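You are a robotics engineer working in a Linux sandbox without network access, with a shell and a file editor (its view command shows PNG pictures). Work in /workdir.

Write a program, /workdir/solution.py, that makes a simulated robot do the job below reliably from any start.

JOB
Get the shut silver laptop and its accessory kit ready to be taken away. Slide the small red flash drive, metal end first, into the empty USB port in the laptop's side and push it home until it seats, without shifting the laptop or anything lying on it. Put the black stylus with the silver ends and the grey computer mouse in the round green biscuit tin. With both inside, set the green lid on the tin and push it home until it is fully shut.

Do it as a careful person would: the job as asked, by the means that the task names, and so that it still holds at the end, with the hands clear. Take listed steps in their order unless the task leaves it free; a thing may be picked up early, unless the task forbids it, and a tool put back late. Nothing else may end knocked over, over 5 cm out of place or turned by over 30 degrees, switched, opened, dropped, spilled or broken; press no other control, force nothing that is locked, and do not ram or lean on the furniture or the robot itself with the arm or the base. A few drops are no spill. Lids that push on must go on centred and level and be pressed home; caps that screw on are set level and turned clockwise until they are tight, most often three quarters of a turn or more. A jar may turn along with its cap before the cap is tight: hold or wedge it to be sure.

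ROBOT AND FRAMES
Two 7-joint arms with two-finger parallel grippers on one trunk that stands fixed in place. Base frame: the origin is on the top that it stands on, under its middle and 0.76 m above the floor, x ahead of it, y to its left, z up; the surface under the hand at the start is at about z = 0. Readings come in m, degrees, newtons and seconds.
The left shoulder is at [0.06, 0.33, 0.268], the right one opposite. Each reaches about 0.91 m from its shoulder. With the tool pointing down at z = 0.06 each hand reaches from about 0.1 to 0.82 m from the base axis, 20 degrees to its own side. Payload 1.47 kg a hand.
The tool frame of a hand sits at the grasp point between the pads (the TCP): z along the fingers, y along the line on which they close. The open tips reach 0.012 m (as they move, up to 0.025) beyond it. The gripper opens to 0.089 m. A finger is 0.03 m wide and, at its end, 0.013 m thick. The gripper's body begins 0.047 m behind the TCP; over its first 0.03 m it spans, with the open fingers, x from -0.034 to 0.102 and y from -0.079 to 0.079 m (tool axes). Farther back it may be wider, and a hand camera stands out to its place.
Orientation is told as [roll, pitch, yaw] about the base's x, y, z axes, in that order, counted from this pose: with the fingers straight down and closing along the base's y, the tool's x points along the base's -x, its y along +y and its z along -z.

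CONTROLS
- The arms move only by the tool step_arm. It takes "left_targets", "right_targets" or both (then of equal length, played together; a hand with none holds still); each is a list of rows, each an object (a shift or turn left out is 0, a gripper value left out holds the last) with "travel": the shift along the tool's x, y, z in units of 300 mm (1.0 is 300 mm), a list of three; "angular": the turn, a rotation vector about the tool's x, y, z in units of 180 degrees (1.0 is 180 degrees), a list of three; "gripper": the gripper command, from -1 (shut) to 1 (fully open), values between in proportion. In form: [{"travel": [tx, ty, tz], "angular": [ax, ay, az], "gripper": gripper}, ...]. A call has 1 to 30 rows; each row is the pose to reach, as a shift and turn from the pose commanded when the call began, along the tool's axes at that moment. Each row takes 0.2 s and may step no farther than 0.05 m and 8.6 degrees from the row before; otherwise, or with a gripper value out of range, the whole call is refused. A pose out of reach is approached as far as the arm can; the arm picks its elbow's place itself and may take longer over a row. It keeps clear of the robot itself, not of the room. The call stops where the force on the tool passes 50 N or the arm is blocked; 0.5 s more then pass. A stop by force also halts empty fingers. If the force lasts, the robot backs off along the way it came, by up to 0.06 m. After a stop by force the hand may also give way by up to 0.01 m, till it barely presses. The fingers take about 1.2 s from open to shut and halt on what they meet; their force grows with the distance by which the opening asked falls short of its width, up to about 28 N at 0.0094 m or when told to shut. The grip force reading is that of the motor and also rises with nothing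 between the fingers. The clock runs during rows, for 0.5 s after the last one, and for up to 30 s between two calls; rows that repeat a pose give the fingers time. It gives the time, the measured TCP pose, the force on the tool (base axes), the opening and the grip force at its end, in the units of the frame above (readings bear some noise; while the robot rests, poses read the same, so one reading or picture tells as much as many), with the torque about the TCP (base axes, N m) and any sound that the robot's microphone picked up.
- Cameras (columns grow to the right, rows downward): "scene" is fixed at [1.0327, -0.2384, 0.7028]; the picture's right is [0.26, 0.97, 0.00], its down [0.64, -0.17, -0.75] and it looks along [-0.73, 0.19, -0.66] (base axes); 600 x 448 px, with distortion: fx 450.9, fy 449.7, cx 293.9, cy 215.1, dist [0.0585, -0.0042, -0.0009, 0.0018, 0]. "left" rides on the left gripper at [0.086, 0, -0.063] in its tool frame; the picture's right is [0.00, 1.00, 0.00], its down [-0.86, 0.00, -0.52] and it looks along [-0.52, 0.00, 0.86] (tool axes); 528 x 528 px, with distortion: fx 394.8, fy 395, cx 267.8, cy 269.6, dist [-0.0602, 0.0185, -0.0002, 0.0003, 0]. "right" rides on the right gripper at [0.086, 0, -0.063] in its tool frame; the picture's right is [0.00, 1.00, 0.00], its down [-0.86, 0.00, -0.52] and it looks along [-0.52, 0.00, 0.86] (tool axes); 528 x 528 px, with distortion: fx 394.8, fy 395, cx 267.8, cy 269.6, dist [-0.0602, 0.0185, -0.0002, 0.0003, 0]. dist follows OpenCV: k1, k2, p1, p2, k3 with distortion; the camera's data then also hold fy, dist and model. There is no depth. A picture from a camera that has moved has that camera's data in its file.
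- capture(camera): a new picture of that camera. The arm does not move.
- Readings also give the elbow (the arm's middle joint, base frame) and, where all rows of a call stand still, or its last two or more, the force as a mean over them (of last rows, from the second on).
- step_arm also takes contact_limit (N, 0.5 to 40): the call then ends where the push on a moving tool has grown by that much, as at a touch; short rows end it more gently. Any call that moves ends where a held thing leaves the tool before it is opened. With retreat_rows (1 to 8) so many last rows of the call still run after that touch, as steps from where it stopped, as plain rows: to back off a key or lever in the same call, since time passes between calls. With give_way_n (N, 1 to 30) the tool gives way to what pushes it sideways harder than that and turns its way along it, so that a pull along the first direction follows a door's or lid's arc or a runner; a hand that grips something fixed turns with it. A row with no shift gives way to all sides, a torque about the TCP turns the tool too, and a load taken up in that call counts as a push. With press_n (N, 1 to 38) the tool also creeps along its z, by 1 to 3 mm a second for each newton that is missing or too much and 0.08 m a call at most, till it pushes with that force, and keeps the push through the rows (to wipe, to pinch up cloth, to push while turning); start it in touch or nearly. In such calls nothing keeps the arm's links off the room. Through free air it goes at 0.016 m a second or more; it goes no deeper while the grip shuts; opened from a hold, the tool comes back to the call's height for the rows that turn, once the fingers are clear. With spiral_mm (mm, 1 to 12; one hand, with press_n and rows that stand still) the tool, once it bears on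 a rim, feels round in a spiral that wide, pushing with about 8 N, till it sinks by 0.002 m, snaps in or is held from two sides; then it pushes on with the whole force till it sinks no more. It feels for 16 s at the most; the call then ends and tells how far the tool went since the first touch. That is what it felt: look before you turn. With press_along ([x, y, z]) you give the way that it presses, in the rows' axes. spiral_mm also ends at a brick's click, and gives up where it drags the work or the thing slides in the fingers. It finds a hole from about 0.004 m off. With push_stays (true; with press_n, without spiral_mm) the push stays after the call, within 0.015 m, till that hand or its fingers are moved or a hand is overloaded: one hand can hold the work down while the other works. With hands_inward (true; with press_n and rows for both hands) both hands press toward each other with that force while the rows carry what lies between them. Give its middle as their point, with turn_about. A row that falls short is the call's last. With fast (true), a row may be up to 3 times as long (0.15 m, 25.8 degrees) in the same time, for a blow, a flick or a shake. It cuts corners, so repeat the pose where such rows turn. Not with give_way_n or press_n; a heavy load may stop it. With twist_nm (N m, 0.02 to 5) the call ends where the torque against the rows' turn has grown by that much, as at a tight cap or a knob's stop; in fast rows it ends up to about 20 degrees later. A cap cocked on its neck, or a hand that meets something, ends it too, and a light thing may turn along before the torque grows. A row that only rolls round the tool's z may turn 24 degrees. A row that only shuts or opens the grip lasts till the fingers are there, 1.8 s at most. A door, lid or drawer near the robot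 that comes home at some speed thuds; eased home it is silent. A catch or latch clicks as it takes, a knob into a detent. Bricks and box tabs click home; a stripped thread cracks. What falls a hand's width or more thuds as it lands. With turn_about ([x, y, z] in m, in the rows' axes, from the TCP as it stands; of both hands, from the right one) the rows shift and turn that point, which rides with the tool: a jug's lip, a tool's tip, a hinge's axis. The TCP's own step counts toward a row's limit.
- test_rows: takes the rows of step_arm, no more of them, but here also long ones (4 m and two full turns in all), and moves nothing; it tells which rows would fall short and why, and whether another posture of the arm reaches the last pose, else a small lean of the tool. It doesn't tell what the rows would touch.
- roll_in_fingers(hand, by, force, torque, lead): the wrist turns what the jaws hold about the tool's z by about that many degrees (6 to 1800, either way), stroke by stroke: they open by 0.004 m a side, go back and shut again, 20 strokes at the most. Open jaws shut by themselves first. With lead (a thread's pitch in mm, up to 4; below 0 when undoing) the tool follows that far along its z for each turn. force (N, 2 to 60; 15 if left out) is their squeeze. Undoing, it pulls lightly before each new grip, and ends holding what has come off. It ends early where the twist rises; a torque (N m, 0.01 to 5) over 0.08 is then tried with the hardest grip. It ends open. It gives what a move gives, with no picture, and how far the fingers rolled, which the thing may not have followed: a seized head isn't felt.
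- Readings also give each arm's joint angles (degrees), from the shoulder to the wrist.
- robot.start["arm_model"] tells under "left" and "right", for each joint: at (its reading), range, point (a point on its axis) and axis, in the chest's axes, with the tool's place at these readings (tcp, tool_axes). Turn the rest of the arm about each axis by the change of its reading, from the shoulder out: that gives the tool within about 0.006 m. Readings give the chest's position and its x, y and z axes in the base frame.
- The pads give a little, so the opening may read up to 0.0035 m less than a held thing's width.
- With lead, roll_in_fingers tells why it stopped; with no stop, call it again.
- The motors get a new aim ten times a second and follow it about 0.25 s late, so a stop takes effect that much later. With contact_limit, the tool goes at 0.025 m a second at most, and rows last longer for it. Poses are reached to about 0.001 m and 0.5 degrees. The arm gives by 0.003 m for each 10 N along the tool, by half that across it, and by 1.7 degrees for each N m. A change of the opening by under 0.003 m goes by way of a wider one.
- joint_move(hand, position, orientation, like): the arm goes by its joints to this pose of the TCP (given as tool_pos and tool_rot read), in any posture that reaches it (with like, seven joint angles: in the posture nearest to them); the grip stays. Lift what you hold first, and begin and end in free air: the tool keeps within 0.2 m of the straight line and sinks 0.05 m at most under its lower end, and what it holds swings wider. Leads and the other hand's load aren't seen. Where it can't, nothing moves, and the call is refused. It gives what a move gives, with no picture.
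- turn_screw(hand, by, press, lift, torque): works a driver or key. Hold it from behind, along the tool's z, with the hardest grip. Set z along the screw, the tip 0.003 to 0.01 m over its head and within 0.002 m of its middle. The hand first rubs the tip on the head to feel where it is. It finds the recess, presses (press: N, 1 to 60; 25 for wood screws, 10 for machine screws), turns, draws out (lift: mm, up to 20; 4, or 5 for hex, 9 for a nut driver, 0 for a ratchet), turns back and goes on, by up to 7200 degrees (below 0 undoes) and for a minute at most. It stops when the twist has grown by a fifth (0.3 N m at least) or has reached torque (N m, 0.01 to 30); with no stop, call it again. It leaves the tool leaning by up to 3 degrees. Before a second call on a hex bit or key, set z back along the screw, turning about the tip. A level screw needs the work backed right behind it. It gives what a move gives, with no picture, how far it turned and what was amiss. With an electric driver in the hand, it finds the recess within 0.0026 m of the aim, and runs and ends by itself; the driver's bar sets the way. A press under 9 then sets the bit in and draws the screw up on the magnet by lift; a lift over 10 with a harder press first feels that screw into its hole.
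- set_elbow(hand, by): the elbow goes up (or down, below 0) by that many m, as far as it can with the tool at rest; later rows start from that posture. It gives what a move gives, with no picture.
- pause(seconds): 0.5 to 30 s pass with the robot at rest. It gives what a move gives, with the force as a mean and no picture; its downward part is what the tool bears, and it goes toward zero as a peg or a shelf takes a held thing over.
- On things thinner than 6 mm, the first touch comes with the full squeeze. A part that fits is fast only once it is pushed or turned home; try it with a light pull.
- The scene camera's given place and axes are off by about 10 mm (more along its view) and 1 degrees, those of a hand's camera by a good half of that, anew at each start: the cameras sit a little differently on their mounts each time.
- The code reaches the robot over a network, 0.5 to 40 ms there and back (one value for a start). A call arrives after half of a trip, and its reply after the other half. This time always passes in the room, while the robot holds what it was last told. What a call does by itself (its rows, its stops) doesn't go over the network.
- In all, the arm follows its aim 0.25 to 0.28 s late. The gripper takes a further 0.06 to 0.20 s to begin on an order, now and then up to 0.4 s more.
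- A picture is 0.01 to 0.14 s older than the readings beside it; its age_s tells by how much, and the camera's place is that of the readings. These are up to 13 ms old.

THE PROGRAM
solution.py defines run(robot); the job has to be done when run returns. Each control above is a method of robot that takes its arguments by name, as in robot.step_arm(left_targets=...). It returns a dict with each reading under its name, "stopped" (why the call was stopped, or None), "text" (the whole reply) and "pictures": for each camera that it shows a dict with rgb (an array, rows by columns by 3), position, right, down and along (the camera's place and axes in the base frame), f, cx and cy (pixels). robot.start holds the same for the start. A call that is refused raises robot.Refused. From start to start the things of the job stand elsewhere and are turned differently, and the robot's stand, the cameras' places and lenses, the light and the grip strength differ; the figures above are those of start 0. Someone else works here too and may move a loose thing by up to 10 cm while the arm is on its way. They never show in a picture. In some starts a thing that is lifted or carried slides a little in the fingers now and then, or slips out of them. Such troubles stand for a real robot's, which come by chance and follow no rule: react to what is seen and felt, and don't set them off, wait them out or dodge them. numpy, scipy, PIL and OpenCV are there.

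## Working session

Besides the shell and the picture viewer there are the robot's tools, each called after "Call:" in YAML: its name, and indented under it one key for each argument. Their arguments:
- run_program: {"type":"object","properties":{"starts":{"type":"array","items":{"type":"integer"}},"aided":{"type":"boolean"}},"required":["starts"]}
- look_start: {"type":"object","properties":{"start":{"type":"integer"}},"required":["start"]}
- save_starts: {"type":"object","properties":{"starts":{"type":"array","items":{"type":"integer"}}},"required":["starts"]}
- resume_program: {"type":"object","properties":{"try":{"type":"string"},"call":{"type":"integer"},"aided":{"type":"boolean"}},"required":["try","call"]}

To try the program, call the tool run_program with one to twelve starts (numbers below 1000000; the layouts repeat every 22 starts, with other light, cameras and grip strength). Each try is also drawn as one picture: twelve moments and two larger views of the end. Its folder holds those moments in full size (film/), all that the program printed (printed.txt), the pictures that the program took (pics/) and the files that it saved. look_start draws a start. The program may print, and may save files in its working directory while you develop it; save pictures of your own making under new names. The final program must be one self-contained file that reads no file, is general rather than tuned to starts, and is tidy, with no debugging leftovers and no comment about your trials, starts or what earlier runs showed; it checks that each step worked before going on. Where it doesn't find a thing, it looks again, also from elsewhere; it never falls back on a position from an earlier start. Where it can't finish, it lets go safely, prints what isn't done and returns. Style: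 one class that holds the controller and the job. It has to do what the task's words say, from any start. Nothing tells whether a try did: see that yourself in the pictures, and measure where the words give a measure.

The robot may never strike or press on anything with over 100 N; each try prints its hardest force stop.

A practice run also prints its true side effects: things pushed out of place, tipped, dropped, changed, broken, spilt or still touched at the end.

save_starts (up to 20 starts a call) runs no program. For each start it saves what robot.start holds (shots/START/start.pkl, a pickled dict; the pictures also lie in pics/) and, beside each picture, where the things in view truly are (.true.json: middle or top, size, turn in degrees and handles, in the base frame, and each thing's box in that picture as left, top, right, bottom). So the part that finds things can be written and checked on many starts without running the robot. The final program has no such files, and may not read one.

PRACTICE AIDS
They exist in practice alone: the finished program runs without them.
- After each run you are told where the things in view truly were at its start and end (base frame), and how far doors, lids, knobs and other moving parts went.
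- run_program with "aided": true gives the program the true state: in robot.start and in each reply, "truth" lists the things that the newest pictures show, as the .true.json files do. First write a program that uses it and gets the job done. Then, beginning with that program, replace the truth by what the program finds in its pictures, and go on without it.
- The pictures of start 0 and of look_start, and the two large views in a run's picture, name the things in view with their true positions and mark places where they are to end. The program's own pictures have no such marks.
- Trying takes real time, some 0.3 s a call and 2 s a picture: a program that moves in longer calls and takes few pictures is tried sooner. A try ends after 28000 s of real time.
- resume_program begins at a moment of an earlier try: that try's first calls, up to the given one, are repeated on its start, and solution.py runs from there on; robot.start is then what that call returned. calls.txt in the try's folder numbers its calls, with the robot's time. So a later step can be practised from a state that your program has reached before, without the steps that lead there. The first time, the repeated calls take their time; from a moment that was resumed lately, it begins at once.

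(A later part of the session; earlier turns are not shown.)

```bash
cd /workdir && wc -l dev/*.py && cat dev/a_head.py && cat dev/mk.sh dev/mkx.sh dev/lg.sh
```

```text
  138 dev/a_head.py
  257 dev/b_see.py
   48 dev/base.py
  221 dev/c_move.py
   56 dev/cal1.py
   79 dev/cal2.py
   44 dev/cal3.py
   12 dev/col.py
   17 dev/col2.py
   46 dev/col3.py
   83 dev/core.py
  338 dev/d_job.py
   19 dev/e1.py
   25 dev/e10.py
   13 dev/e2.py
   27 dev/e3.py
   24 dev/e4.py
   23 dev/e5.py
   30 dev/e6.py
   15 dev/e7.py
    8 dev/e8.py
    7 dev/e9.py
   11 dev/mont.py
   22 dev/off.py
   29 dev/port1.py
    9 dev/t1.py
   15 dev/t2.py
   17 dev/t3.py
   20 dev/t4.py
    5 dev/t5.py
   20 dev/t6.py
   33 dev/t7.py
   14 dev/t8.py
    8 dev/truth.py
   11 dev/vw.py
   13 dev/x1.py
   18 dev/z_dev.py
 1775 total
"""Plugs the flash drive into the laptop, packs stylus and mouse into the tin and shuts the tin.

A pose of a hand is [x, y, z, yaw, pitch, roll] in m and degrees; at yaw 0 the fingers point down with the
camera behind them on the robot's side, and a positive pitch raises the camera. The place of a thing on the
desk is [x, y, yaw of its long axis].
"""
from collections import namedtuple
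from contextlib import suppress
from itertools import combinations, product

import cv2
import numpy as np
from scipy import ndimage
from scipy.optimize import least_squares
from scipy.spatial.transform import Rotation

HANDS = ("left", "right")
SIDE = {"left": 1, "right": -1}
DOWN = np.diag([-1.0, 1.0, -1.0])
UP = np.array([0.0, 0.0, 1.0])
OPEN = 0.0888

# Heights of the TCP for moves by the joints, for carrying, and for the look before going down.
CRUISE, CARRY, LOW = 0.27, 0.165, 0.145

PORT_HEIGHT = 0.0093
PLUG_LENGTH = 0.012
TIN_FLOOR = 0.004
LID_TOP = 0.016
LID_RISE = 0.071

# A thing's outline (half length, half width, corner radius, heights of its lower and upper edge), the tones that
# fill it, that must not surround it and that end at its edge, the cell size of the search and the score it needs.
Shape = namedtuple("Shape", "length width corner low high fill surround edge cell sure")
SHAPES = {
    "tin": Shape(0.0978, 0.0978, 0.0978, 0.0845, 0.0845, "grey", "grey", "grey", 0.004, 0.15),
    "lid": Shape(0.0995, 0.0995, 0.0995, 0.0055, 0.0155, "green", "green", "green", 0.004, 0.2),
    "laptop": Shape(0.1625, 0.1135, 0.01, 0.007, 0.014, "neutral", "any", "neutral", 0.005, 0.2),
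    "mouse": Shape(0.056, 0.0315, 0.03, 0.01, 0.02, "grey", "any", "grey", 0.005, 0.4),
    "stylus": Shape(0.061, 0.0047, 0.002, 0.0045, 0.0045, "black", "any", "neutral", 0.002, 0.36),
    "drive": Shape(0.020, 0.0075, 0.001, 0.001, 0.007, "red", "any", "red", 0.002, 0.36),
}
THINGS = tuple(SHAPES)
SHAPES["plugged drive"] = SHAPES["drive"]._replace(low=0.0068, high=0.0128)
SHAPES["shut lid"] = SHAPES["lid"]._replace(low=0.0055 + LID_RISE, high=0.0155 + LID_RISE)

# How a thing is taken: opening on the way down, opening when held, height of the lowest fingertip corner, and
# the shifts along it, turns from its axis, pitches and rolls of the hand that will do, the preferred one first.
Hold = namedtuple("Hold", "opening width height shifts turns pitches rolls")
HOLDS = {
    "drive": Hold(0.032, 0.0146, 0.001, [-0.013], [0], [0], [0]),
    "stylus": Hold(0.026, 0.0095, 0.001, [0, 0.02, -0.02, 0.04, -0.04], [0, 180], [12, 0, 25, -15, 38], [0, 7, -7]),
    "mouse": Hold(0.084, 0.061, 0.005, [0, 0.012, -0.012], [0, 180, 15, -15, 165, 195], [12, 0, 25, -12, 35], [0, 10, -10]),
    "lid": Hold(0.046, 0.0213, 0.019, [0], range(0, 360, 30), [0, -12, 12, -24], [0]),
}

# What is being carried: by which hand, its name, and the pose at which it was taken.
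Load = namedtuple("Load", "hand name taken")


class Job:
    def __init__(self, robot):
        self.robot = robot
        self.state = robot.start
        self.shoulder = {h: np.array(robot.start["arm_model"][h]["point"][0][:2]) for h in HANDS}
        self.mount = {h: np.zeros(6) for h in HANDS}
        self.wood = {}
        self.views = []
        self.places = {}
        self.load = None
        self.packed = np.zeros((0, 3))

    # ---------------------------------------------------------------- geometry

    @staticmethod
    def wrap(angle, period=360.0):
        return (angle + period / 2) % period - period / 2

    @staticmethod
    def axes(pose):
        """The tool's axes in the base frame, as columns."""
        return DOWN @ Rotation.from_euler("ZYX", np.asarray(pose[3:]) * [-1, 1, 1], degrees=True).as_matrix()

    @staticmethod
    def flat(yaw):
        """Level axes that are turned by yaw, as rows."""
        return Rotation.from_euler("z", -yaw, degrees=True).as_matrix()

    def spot(self, place, local):
        """Base coordinates of points that are given along, across and above a place."""
        return np.asarray(local) @ self.flat(place[2]) + [place[0], place[1], 0.0]

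    @staticmethod
    def outside(shape, along, across):
        """Signed distance from a shape's outline."""
        a = np.abs(along) - shape.length + shape.corner
        b = np.abs(across) - shape.width + shape.corner
        return np.hypot(np.maximum(a, 0), np.maximum(b, 0)) + np.minimum(np.maximum(a, b), 0) - shape.corner

    @staticmethod
    def outline(shape, count=160):
        """Evenly spaced points on a shape's outline, and their outward normals."""
        angle = np.radians(np.arange(361.0) + 0.01)
        normal = np.column_stack([np.cos(angle), np.sin(angle)])
        ring = np.sign(normal) * [shape.length - shape.corner, shape.width - shape.corner] + shape.corner * normal
        run = np.r_[0, np.cumsum(np.linalg.norm(np.diff(ring, axis=0), axis=1))]
        at = np.linspace(0, run[-1], count, endpoint=False)
        angle = np.interp(at, run, angle)
        return (np.column_stack([np.interp(at, run, ring[:, 0]), np.interp(at, run, ring[:, 1]), 0 * at]),
                np.column_stack([np.cos(angle), np.sin(angle), 0 * at]))

    @staticmethod
    def tip(width):
        """How far the fingertips reach beyond the TCP at an opening."""
        return np.sqrt(0.055 ** 2 - (width / 2 - 0.009) ** 2) - 0.0296

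    def gripper(self, width):
        """The hand at an opening as boxes in the tool frame, the four of the fingers first."""
        pad, tip = width / 2, self.tip(width)
        boxes = []
        for side in (1, -1):
            boxes.append([(-0.015, 0.015), (side * pad, side * (pad + 0.013)), (tip - 0.035, tip)])
            boxes.append([(-0.017, 0.017), (side * pad, side * (pad + 0.032)), (-0.047, tip - 0.035)])
        span = max(0.055, pad + 0.0345)
        return boxes + [[(-0.034, 0.034), (-span, span), (-0.077, -0.047)],
                        [(0.034, 0.102), (-0.023, 0.023), (-0.095, -0.047)],
                        [(-0.06, 0.04), (-0.06, 0.06), (-0.15, -0.077)]]

    def hull(self, width, margin=0.0):
        """Points through the hand at an opening, in the tool frame."""
        spans = ([np.linspace(min(s) - margin, max(s) + margin, int(np.ptp(s) / 0.02) + 2) for s in box]
                 for box in self.gripper(width))
        return np.concatenate([list(product(*span)) for span in spans])

    @staticmethod
    def tin_gap(points):
        """How far points that are counted from the tin's foot lie outside its wall and above its rim."""
        return np.linalg.norm(points[..., :2], axis=-1) - SHAPES["tin"].length, points[..., 2] - SHAPES["tin"].high
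cd /workdir/dev; cat a_head.py b_see.py c_move.py d_job.py z_dev.py > ../solution.py; python3 -m py_compile ../solution.py
# mkx.sh experiment.py : solution = class + experiment
cd /workdir/dev; cat a_head.py b_see.py c_move.py d_job.py > ../solution.py
cat >> ../solution.py <<'F'

    def log(self, *a):
        np.set_printoptions(precision=4, suppress=True, linewidth=200)
        print(f"[{self.state['time']:.0f}]", *a, file=self.logfile, flush=True)


def resume(robot, run):
    import pickle, types
    d = pickle.load(open(f'/workdir/runs/{run}/all.pkl', 'rb'))
    j = Job(types.SimpleNamespace(start=d['start']))
    j.robot, j.state = robot, robot.start
    j.mount, j.wood, j.places = d['mount'], d['wood'], d['places']
    j.logfile = open('log.txt', 'w')
    return j


def keep(j):
    import pickle
    pickle.dump(dict(views=[{k: v for k, v in w.items() if k != 'mask'} for w in j.views], mount=j.mount, wood=j.wood, places=j.places,
                     start={'arm_model': {h: {'point': [np.r_[j.shoulder[h], 0]]} for h in HANDS}}), open('all.pkl', 'wb'))

F
cat $1 >> ../solution.py; python3 -m py_compile ../solution.py
# brief log: lg.sh run_dir
for d in "$@"; do echo "== $d"; grep -v -e 'locate.*True' -e ' descend' -e 'port score' -e 'closed' -e 'swing refused' -e '\] port' -e 'berth' -e 'lid ref' $d/log.txt | sed 's/np.float64//g; s/array//g; s/  */ /g; s/stopped in row [0-9]* ([a-z]* hand): //; s/the force on the tool changed by as much as was asked.*/TOUCH/; s/\(\.[0-9]\{4\}\)[0-9]*/\1/g' | cut -c1-170; done
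```

```bash
cd /workdir && cat dev/b_see.py
```

```text
    # ---------------------------------------------------------------- pictures

    def camera(self, view, mount=None):
        """Place and axes of the camera that took a view, corrected for how it sits on its mount."""
        mount = self.mount[view["hand"]] if mount is None else mount
        lens = np.column_stack([view[key] for key in ("right", "down", "along")])
        return view["position"] + lens @ mount[3:], lens @ Rotation.from_rotvec(mount[:3]).as_matrix()

    def project(self, view, points):
        origin, lens = self.camera(view)
        local = (points - origin) @ lens
        x, y = (local[..., k] / np.maximum(local[..., 2], 1e-3) for k in (0, 1))
        k1, k2, p1, p2, k3 = view["dist"]
        r = np.minimum(x * x + y * y, 1.5)
        gain = 1 + r * (k1 + r * (k2 + r * k3))
        return (view["cx"] + view["f"] * (x * gain + 2 * p1 * x * y + p2 * (r + 2 * x * x)),
                view["cy"] + view["fy"] * (y * gain + 2 * p2 * x * y + p1 * (r + 2 * y * y)))

    def unhidden(self, view):
        """Mask of the pixels that the hand's own fingers leave free."""
        if "mask" not in view:
            mask = np.ones(view["rgb"].shape[:2], np.uint8)
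            for box in self.gripper(view["width"])[:4]:
                corners = view["pose"][:3] + np.array(list(product(*box))) @ self.axes(view["pose"]).T
                pixels = np.column_stack(self.project(view, corners)).astype(np.int32)
                cv2.fillConvexPoly(mask, cv2.convexHull(pixels), 0)
            view["mask"] = cv2.erode(mask, np.ones((9, 9), np.uint8)) > 0
        return view["mask"]

    def colours(self, view, points):
        """Red, green and blue at a two-dimensional array of points; NaN where they are not in view."""
        u, v = (np.clip(c, -9, 9999).astype(np.float32) for c in self.project(view, points))
        image = np.where(self.unhidden(view)[..., None], view["rgb"] + np.float32(3), np.float32("nan"))
        return np.moveaxis(cv2.remap(image, u, v, cv2.INTER_LINEAR, borderValue=(np.nan,) * 3), -1, 0)

    def tone(self, view, points, name):
        """How well the colour at each point suits a tone, 0 to 1. Colours are judged against the desk's wood."""
        def over(value, limit, soft):
            return np.clip((value - limit) / soft + 0.5, 0, 1)

        red, green, blue = self.colours(view, points)
        wood = self.wood[view["hand"]]
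        tint, cool, light = np.log(green / red * wood[0] / wood[1]), blue / green, green / wood[1]
        if name == "wood":
            return over(-tint, -0.22, 0.05) * over(-cool, -0.48, 0.05)
        if name == "green":
            return over(tint, 0.55, 0.3) * over(-cool, -0.74, 0.1)
        if name == "grey":
            return over(tint, 0.29, 0.2) * over(cool, 0.55, 0.25) * over(-tint, -0.72, 0.1) * over(light, 0.4, 0.2)
        shades = {"red": over(cool - tint, 0.82, 0.2) * over(-tint, -0.12, 0.1),
                  "black": over(tint, 0.1, 0.1) * over(cool, 0.5, 0.1) * over(-cool, -1.05, 0.1) * over(-light, -0.75, 0.2)}
        shades["neutral"] = np.maximum(shades["black"], over(tint, 0.27, 0.12))
        shades["any"] = np.maximum(shades["neutral"], shades["red"])
        return shades[name]

    def calibrate(self):
        """Learns the wood's colour and the cameras' mounts from the grain that several views share."""
        sift = cv2.SIFT_create(1500, contrastThreshold=0.008, edgeThreshold=15)
        marks, samples = [], {hand: [] for hand in HANDS}
        for number, view in enumerate(self.views):
            hue, saturation, value = cv2.split(cv2.cvtColor(view["rgb"], cv2.COLOR_RGB2HSV))
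            wood = cv2.medianBlur(((hue < 25) & (saturation > 130) & (value > 40)).astype(np.uint8), 5)
            wood = cv2.erode(wood, np.ones((9, 9), np.uint8))
            samples[view["hand"]].append(view["rgb"][wood > 0][::16])
            keys, codes = sift.detectAndCompute(cv2.cvtColor(view["rgb"], cv2.COLOR_RGB2GRAY), wood)
            if keys:
                matrix = np.array([[view["f"], 0, view["cx"]], [0, view["fy"], view["cy"]], [0, 0, 1]])
                pixels = np.array([[key.pt] for key in keys]) - 0.25
                rays = np.insert(cv2.undistortPoints(pixels, matrix, np.array(view["dist"]))[:, 0], 2, 1, axis=1)
                origin, lens = self.camera(view)
                ways = rays @ lens.T
                marks.append((number, rays, codes / 512, origin - ways * origin[2] / ways[:, 2:]))
        self.wood = {hand: np.median(np.concatenate(samples[hand]), axis=0) + 3 for hand in HANDS}
        pairs = []
        for (i, rays_i, codes_i, desk_i), (j, rays_j, codes_j, desk_j) in combinations(marks, 2):
            likeness = codes_i @ codes_j.T
            best = likeness.argmax(axis=1)
            good = (likeness.max(axis=1) > 0.9) & (np.linalg.norm(desk_i - desk_j[best], axis=1) < 0.035)
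            pairs.append((np.full(good.sum(), i), np.full(good.sum(), j), rays_i[good], rays_j[best[good]]))
        i, j, rays_i, rays_j = (np.concatenate(part) for part in zip(*pairs))

        def misfit(mounts):
            cameras = [self.camera(view, mounts.reshape(2, 6)[HANDS.index(view["hand"])]) for view in self.views]
            origins, lenses = (np.array(part) for part in zip(*cameras))
            ways = np.einsum("nij,nj->ni", lenses[i], rays_i)
            seen = np.einsum("nji,nj->ni", lenses[j], origins[i] - ways * origins[i, 2:] / ways[:, 2:] - origins[j])
            return np.r_[400 * (seen[:, :2] / seen[:, 2:] - rays_j[:, :2]).ravel(), 30 * mounts]

        mounts = np.zeros(12)
        for scale in (5.0, 2.0, 0.8):
            mounts = least_squares(misfit, mounts, loss="cauchy", f_scale=scale, x_scale=0.01).x
        self.mount = dict(zip(HANDS, mounts.reshape(2, 6)))

    # ---------------------------------------------------------------- finding things

    def chart(self, views, points, tone):
        """A tone at the points, averaged over views with the steepest and nearest counting most."""
        total = weight = 1e-12
        for view in views:
            value = self.tone(view, points, tone)
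            ray = points - self.camera(view)[0]
            share = np.isfinite(value) * ray[..., 2] ** 4 / np.einsum("...i,...i", ray, ray) ** 3
            total, weight = total + share * np.nan_to_num(value), weight + share
        return np.where(weight > 1e-9, total / weight, np.nan)

    def search(self, name, views, near=None):
        """The likeliest places of a thing, best first: it fills its shape and stands out from what is round it."""
        shape = SHAPES[name]
        cell, border = shape.cell, 0.012
        if near is None:
            xs, ys = np.arange(-0.1, 0.85, cell), np.arange(-0.8, 0.8, cell)
        else:
            xs, ys = (np.arange(c - 0.14 - shape.length, c + 0.14 + shape.length, cell) for c in near[:2])
        grid = np.stack(np.meshgrid(xs, ys, [shape.high], indexing="ij"), axis=-1)[:, :, 0]
        fill, surround = (np.nan_to_num(self.chart(views, grid, tone), nan=0.3).astype(np.float32)
                          for tone in (shape.fill, shape.surround))
        reach = int((np.hypot(shape.length, shape.width) + border) / cell) + 2
        offsets = np.moveaxis(np.mgrid[-reach:reach + 1, -reach:reach + 1], 0, -1) * cell
        yaws = [0.0] if shape.length == shape.width else np.arange(0.0, 180.0, 5.0)
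        best, best_yaw = np.full(fill.shape, -1.0), np.zeros(fill.shape)
        for yaw in yaws:
            along, across = np.moveaxis(offsets @ self.flat(yaw)[:2, :2].T, -1, 0)
            distance = self.outside(shape, along, across)
            inner = (distance < -0.0015) & (np.abs(along) < (0.036 if name == "stylus" else 1))
            outer = (distance > 0.003) & (distance < border)
            score = cv2.filter2D(fill, -1, inner / inner.sum()) * (1 - cv2.filter2D(surround, -1, outer / outer.sum())) ** 2
            best, best_yaw = np.maximum(best, score), np.where(score > best, yaw, best_yaw)
        peaks = np.argwhere((best == ndimage.maximum_filter(best, int(0.08 / cell))) & (best > 0.2))
        found = [(best[a, b], np.array([xs[a], ys[b], best_yaw[a, b]])) for a, b in peaks]
        return sorted(found, key=lambda item: -item[0])[:3]

    def edges(self, view, points, normals, span, tone):
        """Where a tone ends along each normal (NaN if it does not), and which of the points are in view."""
        steps = np.linspace(-span, span, 41)
        profile = self.tone(view, points[:, None] + normals[:, None] * steps[:, None], tone)
        seen = np.isfinite(profile).all(axis=1)
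        fall = np.nan_to_num(-np.diff(profile, axis=1))
        strength = ndimage.convolve1d(fall, np.ones(19), axis=1, mode="constant")
        window = np.abs(np.arange(40) - strength.argmax(axis=1)[:, None]) <= 9
        drop = np.maximum(fall, 0) * window + 1e-9
        shift = drop @ (steps[1:] + steps[:-1]) / 2 / drop.sum(axis=1)
        return np.where(strength.max(axis=1) > 0.5, shift, np.nan), seen

    def trace(self, shape, view, place):
        """Fits a shape's outline to the edges in a view: its place, and how much of the outline agrees."""
        points, normals = self.outline(shape)
        place = np.array(place, float)
        for span in shape.cell * np.array([4.0, 2.0, 1.0]):
            facing = normals @ self.flat(place[2])
            rim = self.spot(place, points)
            rim[:, 2] = np.where(np.einsum("ni,ni->n", facing, self.camera(view)[0] - rim) > 0, shape.low, shape.high)
            shift, seen = self.edges(view, rim, facing, span, shape.edge)
            found = seen & np.isfinite(shift)
            if found.mean() < 0.15:
                return place, 0.0
            design = np.column_stack([facing[:, :2], np.cross(points, normals)[:, 2], np.ones(len(points))])[found]
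            fit = least_squares(lambda x: np.r_[design @ x - shift[found], x * [0.1, 0.1, 0.003, 2]], np.zeros(4),
                                loss="cauchy", f_scale=span / 5, x_scale=[1e-3, 1e-3, 1e-2, 1e-3]).x
            place += [fit[0], fit[1], np.degrees(fit[2])]
        agree = np.sum(np.abs(design @ fit - shift[found]) < 0.6 * span)
        return place, agree / max(seen.sum(), 0.55 * len(points))

    def locate(self, name, views, near=None, strictness=1.0):
        """Notes where the views show a thing, if they do."""
        shape = SHAPES[name]
        guesses = self.search(name, views, near) + ([] if near is None else [(0.62, near)])
        best = needed = strictness * shape.sure
        self.notes = []  # DEV
        for score, guess in guesses:
            traces = [self.trace(shape, view, guess) for view in views]
            traces = sorted((t for t in traces if t[1] > 0.45), key=lambda t: -t[1])[:3]
            if not traces:
                continue
            place = np.median([t[0] for t in traces], axis=0)
            if name == "drive":
                ends = self.spot(place, list(product((0.026, -0.026), (-0.003, 0, 0.003), [0.005]))).reshape(2, 3, 3)
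                metal = np.nan_to_num(self.chart(views, ends, "grey")).mean(axis=1)
                place[2] += 180.0 * metal.argmax()
                score *= metal.max() > 0.3
            if score * traces[0][1] > best:
                best, self.places[name] = score * traces[0][1], place
            self.notes.append(f'{score:.2f}/{traces[0][1]:.2f}')  # DEV
        self.log('  locate', name, best > needed, self.places.get(name), *self.notes)
        return best > needed

    def port_in(self, view, side, reach):
        """The middle of a port's dark mouth within reach of a place on the laptop's side, or None."""
        cell = 0.0002
        along, up = np.arange(-reach - 0.008, reach + 0.008, cell), np.arange(-0.003, 0.021, cell)
        grid = self.spot(side, np.stack(np.meshgrid([0.0], along, up, indexing="ij"), axis=-1)[0])
        shade = np.log(self.colours(view, grid).sum(axis=0))

        def patch(wide, high, sideways, upward):
            size = (round(wide / cell), round(high / cell))
            mean = ndimage.uniform_filter(np.nan_to_num(shade), size) / np.maximum(
                ndimage.uniform_filter(np.isfinite(shade) * 1.0, size), 1e-6)
            return ndimage.shift(mean, (-sideways / cell, -upward / cell), order=1)

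        mouth = np.maximum.reduce([patch(0.004, 0.003, k, 0) for k in (-0.0036, 0, 0.0036)])
        frame = [patch(0.001, 0.003, k * 0.007, 0) for k in (-1, 1)] + [patch(0.010, 0.001, 0, k * 0.0034) for k in (-1, 1)]
        score = np.where(np.isfinite(shade), np.minimum.reduce(frame) - mouth, 0)
        a, b = np.unravel_index(score.argmax(), score.shape)
        self.log('  port score', score[a, b], along[a], up[b])
        if score[a, b] < 0.3:
            return None
        labels = ndimage.label(score > 0.7 * score[a, b])[0]
        origin = self.camera(view)[0]
        ray = grid[labels == labels[a, b]].mean(axis=0) - origin
        return np.r_[(origin + ray * (PORT_HEIGHT - origin[2]) / ray[2])[:2], side[2]]

    def drive_in_hand(self, view, front):
        """How far the held drive's red body ends beyond a point in the tool frame; NaN if that is not seen."""
        axes = self.axes(view["pose"])
        points = view["pose"][:3] + (front + np.linspace(-0.004, 0.004, 9)[:, None] * [0, 1, 0]) @ axes.T
        shifts = self.edges(view, points, np.tile(-axes[:, 0], (9, 1)), 0.007, "red")[0]
        return np.nanmedian(shifts) if np.isfinite(shifts).any() else np.nan

    def lid_in_hand(self, view, seat):
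        """Refines how the lid sits in the hand: its middle in the tool frame, and the pitch and roll that level it."""
        axes = self.axes(view["pose"])
        points, normals = self.outline(SHAPES["lid"], 320)
        lens = (self.camera(view)[0] - view["pose"][:3]) @ axes
        for span in (0.03, 0.02, 0.012, 0.006, 0.004):
            turn = Rotation.from_euler("YX", seat[3:], degrees=True).as_matrix()
            rim, facing = seat[:3] + points @ turn, normals @ turn
            shift = self.edges(view, view["pose"][:3] + rim @ axes.T, facing @ axes.T, span, "green")[0]
            found = np.isfinite(shift)
            if found.sum() < 25:
                return None
            slope = -np.einsum("ni,ni->n", facing, rim - lens) / ((rim - lens) @ turn[2])
            design = np.column_stack([normals[:, :2], slope, slope * points[:, 0], -slope * points[:, 1]])[found]
            scale = np.array([1e-3, 1e-3, 1e-3, 1e-2, 1e-2])
            fit = least_squares(lambda x: np.r_[design @ x - shift[found], 1e-4 * x / scale], np.zeros(5),
                                loss="cauchy", f_scale=span / 8, x_scale=scale).x
            seat = seat + np.r_[fit[:3] @ turn, np.degrees(fit[3:])]
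        self.log('  lid fit', seat * [1000, 1000, 1000, 1, 1], found.sum(), np.median(np.abs(design @ fit - shift[found])) * 1000)
        return seat if np.median(np.abs(design @ fit - shift[found])) < 0.0005 and abs(seat[1]) < 0.006 else None

    def in_tin(self, name, view):
        """Whether a thing's outline shows on the smooth floor of the tin; if so, the room it takes is noted."""
        shape, cell = SHAPES[name], 0.001
        offsets = np.moveaxis(np.mgrid[-100:101, -100:101], 0, -1) * cell
        floor = np.insert(offsets + self.places["tin"][:2], 2, TIN_FLOOR + shape.low, axis=2)
        slope = ndimage.gaussian_gradient_magnitude(np.log(self.colours(view, floor).sum(axis=0)), 1.0)
        marks = (slope > (0.07 if name == "stylus" else 0.045)) & (np.linalg.norm(offsets, axis=2) < 0.088)
        marks = ndimage.binary_dilation(marks, iterations=2) * 1.0
        found = []
        for yaw in np.arange(0.0, 180.0, 4.0):
            ring = np.abs(self.outside(shape, *np.moveaxis(offsets @ self.flat(yaw)[:2, :2].T, -1, 0))) < cell
            share = cv2.filter2D(marks, -1, ring / ring.sum(), borderType=cv2.BORDER_CONSTANT)
            found.append((share.max(), [*offsets.reshape(-1, 2)[share.argmax()], yaw]))
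        share, place = max(found)
        self.log('in tin', name, round(share, 2), np.array(place))
        if share > 0.8:
            self.packed = self.spot(place, self.outline(shape, 24)[0])
        return share > 0.8
```

```bash
cd /workdir && cat dev/c_move.py
```

```text
    # ---------------------------------------------------------------- moving

    def pose(self, hand):
        turn = Rotation.from_euler("xyz", self.state[hand + "_tool_rot"], degrees=True).as_matrix()
        angles = Rotation.from_matrix(DOWN @ turn @ DOWN).as_euler("ZYX", degrees=True)
        return np.r_[self.state[hand + "_tool_pos"], angles * [-1, 1, 1]]

    def width(self, hand):
        return self.state[hand + "_grip_width"]

    @staticmethod
    def raised(pose, height):
        return np.r_[pose[:2], height, pose[3:]]

    def polar(self, hand, point):
        """Distance and bearing of a point from a hand's shoulder."""
        dx, dy = point[:2] - self.shoulder[hand]
        return np.hypot(dx, dy), np.degrees(np.arctan2(dy, dx))

    def twist(self, hand, pose):
        """The roll of the wrist at a pose when the elbow is straight up."""
        return self.wrap(self.polar(hand, pose)[1] - pose[3] + 180.0)

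    def stretch(self, hand, point):
        """How awkwardly near to a shoulder or far from it a point is."""
        radius = self.polar(hand, point)[0]
        return abs(radius - 0.42) + max(20 * (0.23 - radius), 12 * (radius - 0.63), 0)

    def strain(self, hand, pose):
        """How far a pose is from those that the arm reaches with ease."""
        twist = abs(self.twist(hand, pose))
        return self.stretch(hand, pose[:3] - 0.25 * self.axes(pose)[:, 2]) + twist / 900 + max(twist - 160, 0) / 30

    def divide(self, start, path, step, turn):
        poses = []
        for end in path:
            gap = end - start
            count = int(np.ceil(max(np.linalg.norm(gap[:3]) / step, np.linalg.norm(gap[3:]) / turn, 1)))
            poses += [start + gap * (k + 1) / count for k in range(count)]
            start = end
        return poses

    def rows(self, hand, poses):
        here = self.pose(hand)
        axes, turn, rows = self.axes(here), np.zeros(3), []
        for pose in poses:
            short = Rotation.from_matrix(axes.T @ self.axes(pose)).as_rotvec() / np.pi
            long = short * (1 - 2 / max(np.linalg.norm(short), 1e-9))
            turn = long if np.linalg.norm(long - turn) < np.linalg.norm(short - turn) else short
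            rows.append({"travel": ((pose[:3] - here[:3]) @ axes / 0.3).tolist(), "angular": turn.tolist()})
        return {hand + "_targets": rows}

    def nearest(self, hand, pose):
        """The same pose, with its yaw counted the short way from the hand's."""
        yaw = self.pose(hand)[3]
        return np.r_[pose[:3], yaw + self.wrap(pose[3] - yaw), pose[4:]]

    def reaches(self, hand, path, any_posture=False):
        poses = path if any_posture else self.divide(self.pose(hand), path, 0.2, 45.0)
        try:
            text = self.robot.test_rows(**self.rows(hand, poses))["text"]
        except self.robot.Refused:
            return False
        return "every row is in reach" in text or (any_posture and "another posture of the arm reaches" in text)

    def follow(self, hand, path, step=0.03, **options):
        """Moves along a path; False if the hand was stopped or fell short."""
        poses = self.divide(self.pose(hand), path, step, 7.0)
        while poses:
            part, poses = self.divide(self.pose(hand), [self.nearest(hand, poses[0])], 0.045, 8.0) + poses[1:24], poses[24:]
            self.state = self.robot.step_arm(**self.rows(hand, part), **options)
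            if self.state["stopped"] or "out of reach" in self.state["text"]:
                self.log('  stop', hand, self.pose(hand), str(self.state["stopped"])[:90], self.state.get('heard'))
                return False
        return True

    def move(self, hand, pose, step=0.03, **options):
        return self.follow(hand, [self.nearest(hand, pose)], step, **options)

    def rise(self, hand):
        """Lifts a hand straight up, and then toward its shoulder if the arm is too short for that."""
        if self.pose(hand)[2] < CRUISE - 0.005 and not self.move(hand, self.raised(self.pose(hand), CRUISE)):
            pose = self.raised(self.pose(hand), CRUISE)
            radius = self.polar(hand, pose)[0]
            if not self.state["stopped"] and radius > 0.55:
                pose[:2] += (self.shoulder[hand] - pose[:2]) * 0.1 / radius
            self.move(hand, pose)

    def grip(self, hand, width):
        if width > 0 and abs(self.width(hand) - width) < 0.003:
            return
        row = {"gripper": float(np.clip(2 * width / OPEN - 1, -1, 1))}
        self.state = self.robot.step_arm(**{hand + "_targets": [row] * 3})

    def swing(self, hand, pose):
        """Goes by the joints, high over the desk, to the plainest posture for a pose."""
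        self.rise(hand)
        side = SIDE[hand]
        like = [-side * self.polar(hand, pose)[1], -10.0, 0.0, 110.0, 0.0, 80.0, -side * self.twist(hand, pose)]
        turn = Rotation.from_matrix(self.axes(pose) @ DOWN).as_euler("xyz", degrees=True)
        try:
            self.state = self.robot.joint_move(hand=hand, position=pose[:3].tolist(), orientation=turn.tolist(),
                                               like=[float(angle) for angle in like])
        except self.robot.Refused:
            self.log('  swing refused', hand, pose)
            return False
        return not self.state["stopped"]

    def park(self, hand):
        """Turns an arm out to its own side, where it is in nobody's way."""
        (x, y), side = self.shoulder[hand], SIDE[hand]
        rest = np.array([x + 0.06, y + side * 0.44, 0.34, -side * 95.0, 0, 0])
        if np.linalg.norm(self.pose(hand)[:3] - rest[:3]) > 0.02 and not self.swing(hand, rest):
            self.swing(hand, np.array([x + 0.36, y, 0.34, 180.0, 0, 0]))
            self.swing(hand, rest)

    def hover(self, hand, pose):
        """Brings a hand to a high pose with the other one out of the way."""
        self.park(HANDS[hand == "left"])
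        if self.swing(hand, pose):
            return True
        x, y = self.shoulder[hand]
        return (self.reaches(hand, [pose], any_posture=True)
                and self.swing(hand, np.array([x + 0.36, y, 0.34, 180.0, 0, 0])) and self.swing(hand, pose))

    def ways(self, hand, goal, height):
        """Paths to over a goal at a height, round the arm's own foot, one for each way that the wrist can turn."""
        start = self.raised(self.pose(hand), height)
        (near, bearing), (far, heading) = self.polar(hand, start), self.polar(hand, goal)
        sweep = self.wrap(heading - bearing)
        joint = -SIDE[hand] * self.state[hand + "_joint angles"][6]
        twist = joint + self.wrap(self.twist(hand, start) - joint) + sweep
        turns = [self.wrap(goal[3] - start[3]) + full for full in (0, -360, 360)]
        for turn in sorted((t for t in turns if abs(twist - t) < 215), key=lambda t: abs(twist - t) + 0.15 * abs(t)):
            end = np.r_[goal[:2], height, start[3] + turn, goal[4:]]
            shares = np.linspace(0, 1, int(abs(sweep) // 15) + 2)
            way = start + shares[:, None] * (end - start)
            angles = np.radians(bearing + shares * sweep)
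            way[:, :2] = self.shoulder[hand] + ((near + shares * (far - near)) * [np.cos(angles), np.sin(angles)]).T
            yield list(way)

    def carry(self, hand, goals, height=CARRY):
        """Carries what is held to over the first goal that the hand can then go down to, and returns that goal."""
        for goal in goals:
            for way in self.ways(hand, goal, height):
                if self.reaches(hand, way + [self.raised(way[-1], goal[2])]):
                    return goal if self.follow(hand, way) else None
        for goal in goals:
            if (self.reaches(hand, [goal], any_posture=True) and self.hover(hand, self.raised(goal, CRUISE))
                    and self.reaches(hand, [self.nearest(hand, goal)])):
                return goal if self.move(hand, self.raised(goal, height)) else None
        return None

    def lower(self, hand, goal, force=3.0):
        """Goes down to a pose, slowly at the end, or till a touch repeats; tells how far above the pose it ended."""
        left = self.pose(hand)[2] - goal[2]
        for _ in range(4):
            if left < 0.012 or self.move(hand, self.raised(goal, goal[2] + 0.008), contact_limit=force):
                self.move(hand, goal, 0.0015, contact_limit=force)
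            before, left = left, self.pose(hand)[2] - goal[2]
            if left < 0.004 or before - left < 0.003:
                break
        return left

    def press(self, hand, way, force, **options):
        """Pushes along a way in the base frame till the hand goes no farther; True if something snapped home."""
        self.state = self.robot.step_arm(**{hand + "_targets": [{}] * 8}, press_n=force,
                                         press_along=(way @ self.axes(self.pose(hand))).tolist(), **options)
        self.log(' pressed', self.pose(hand), self.state.get("heard"), str(self.state["stopped"])[:60], [v for k, v in self.state.items() if 'went' in k or k == hand + '_mean force'])
        return "snap" in str(self.state.get("heard"))

    # ---------------------------------------------------------------- looking

    def look(self, hand):
        self.state = self.robot.pause(seconds=0.5)
        picture = self.robot.capture(camera=hand)["pictures"][hand]
        self.views.append(dict(picture, hand=hand, pose=self.pose(hand), width=self.width(hand)))
        return self.views[-1]

    def survey(self):
        """Looks over the desk with both hands from places all round, and returns the views."""
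        stations = [(0.40, 0.25, 0.30, 85, 10, 0), (0.33, 0.13, 0.34, 180, 0, 0), (0.60, 0.12, 0.34, 170, 20, 0),
                    (0.42, 0.26, 0.27, 180, 10, 18), (0.42, 0.24, 0.27, 265, 0, -15), (0.60, 0.42, 0.36, 190, 20, 0),
                    (0.38, 0.52, 0.34, 180, 5, 0)]
        views = []
        for hand in sorted(HANDS, key=lambda h: -abs(self.pose(h)[1])):
            side = SIDE[hand]
            if self.width(hand) < OPEN - 0.005:
                self.rise(hand)
                self.grip(hand, OPEN)
            for x, y, z, yaw, pitch, roll in stations:
                if self.hover(hand, np.array([x, side * y, z, -side * yaw, pitch, side * roll])):
                    views.append(self.look(hand))
        return views

    def vantages(self, place):
        """Hands and poses from which a camera looks steeply down on a place, the easiest first."""
        options = []
        for hand, twist, pitch in product(HANDS, range(-120, 121, 40), (24, 12, 0)):
            pose = np.array([0, 0, 0.3, self.polar(hand, place)[1] + 180.0 - twist, pitch, 0])
            lens, ray = np.array([[0.086, 0, -0.063], [-0.42, 0, 0.91]]) @ self.axes(pose).T
            pose[:2] = place[:2] - (lens - ray * (pose[2] + lens[2]) / ray[2])[:2]
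            options.append((self.strain(hand, pose) - pitch / 100, hand, pose))
        return [option[1:] for option in sorted(options, key=lambda option: option[0])]

    def inspect(self, name):
        """Looks for a thing from above its last place, and then once more from another side."""
        tried = []
        for hand, pose in self.vantages(self.places[name])[:12]:
            if len(tried) < 2 and all(abs(self.wrap(pose[3] - yaw)) > 60 for yaw in tried) and self.hover(hand, pose):
                self.grip(hand, OPEN)
                if self.locate(name, [self.look(hand)], self.places[name]):
                    return True
                tried.append(pose[3])
        return False

    def find(self, name):
        """Finds a thing afresh: where it last was, or else anywhere on the desk."""
        if not (name in self.places and self.inspect(name)) and not self.locate(name, self.survey()):
            raise RuntimeError(f"the {name} was not found")
```

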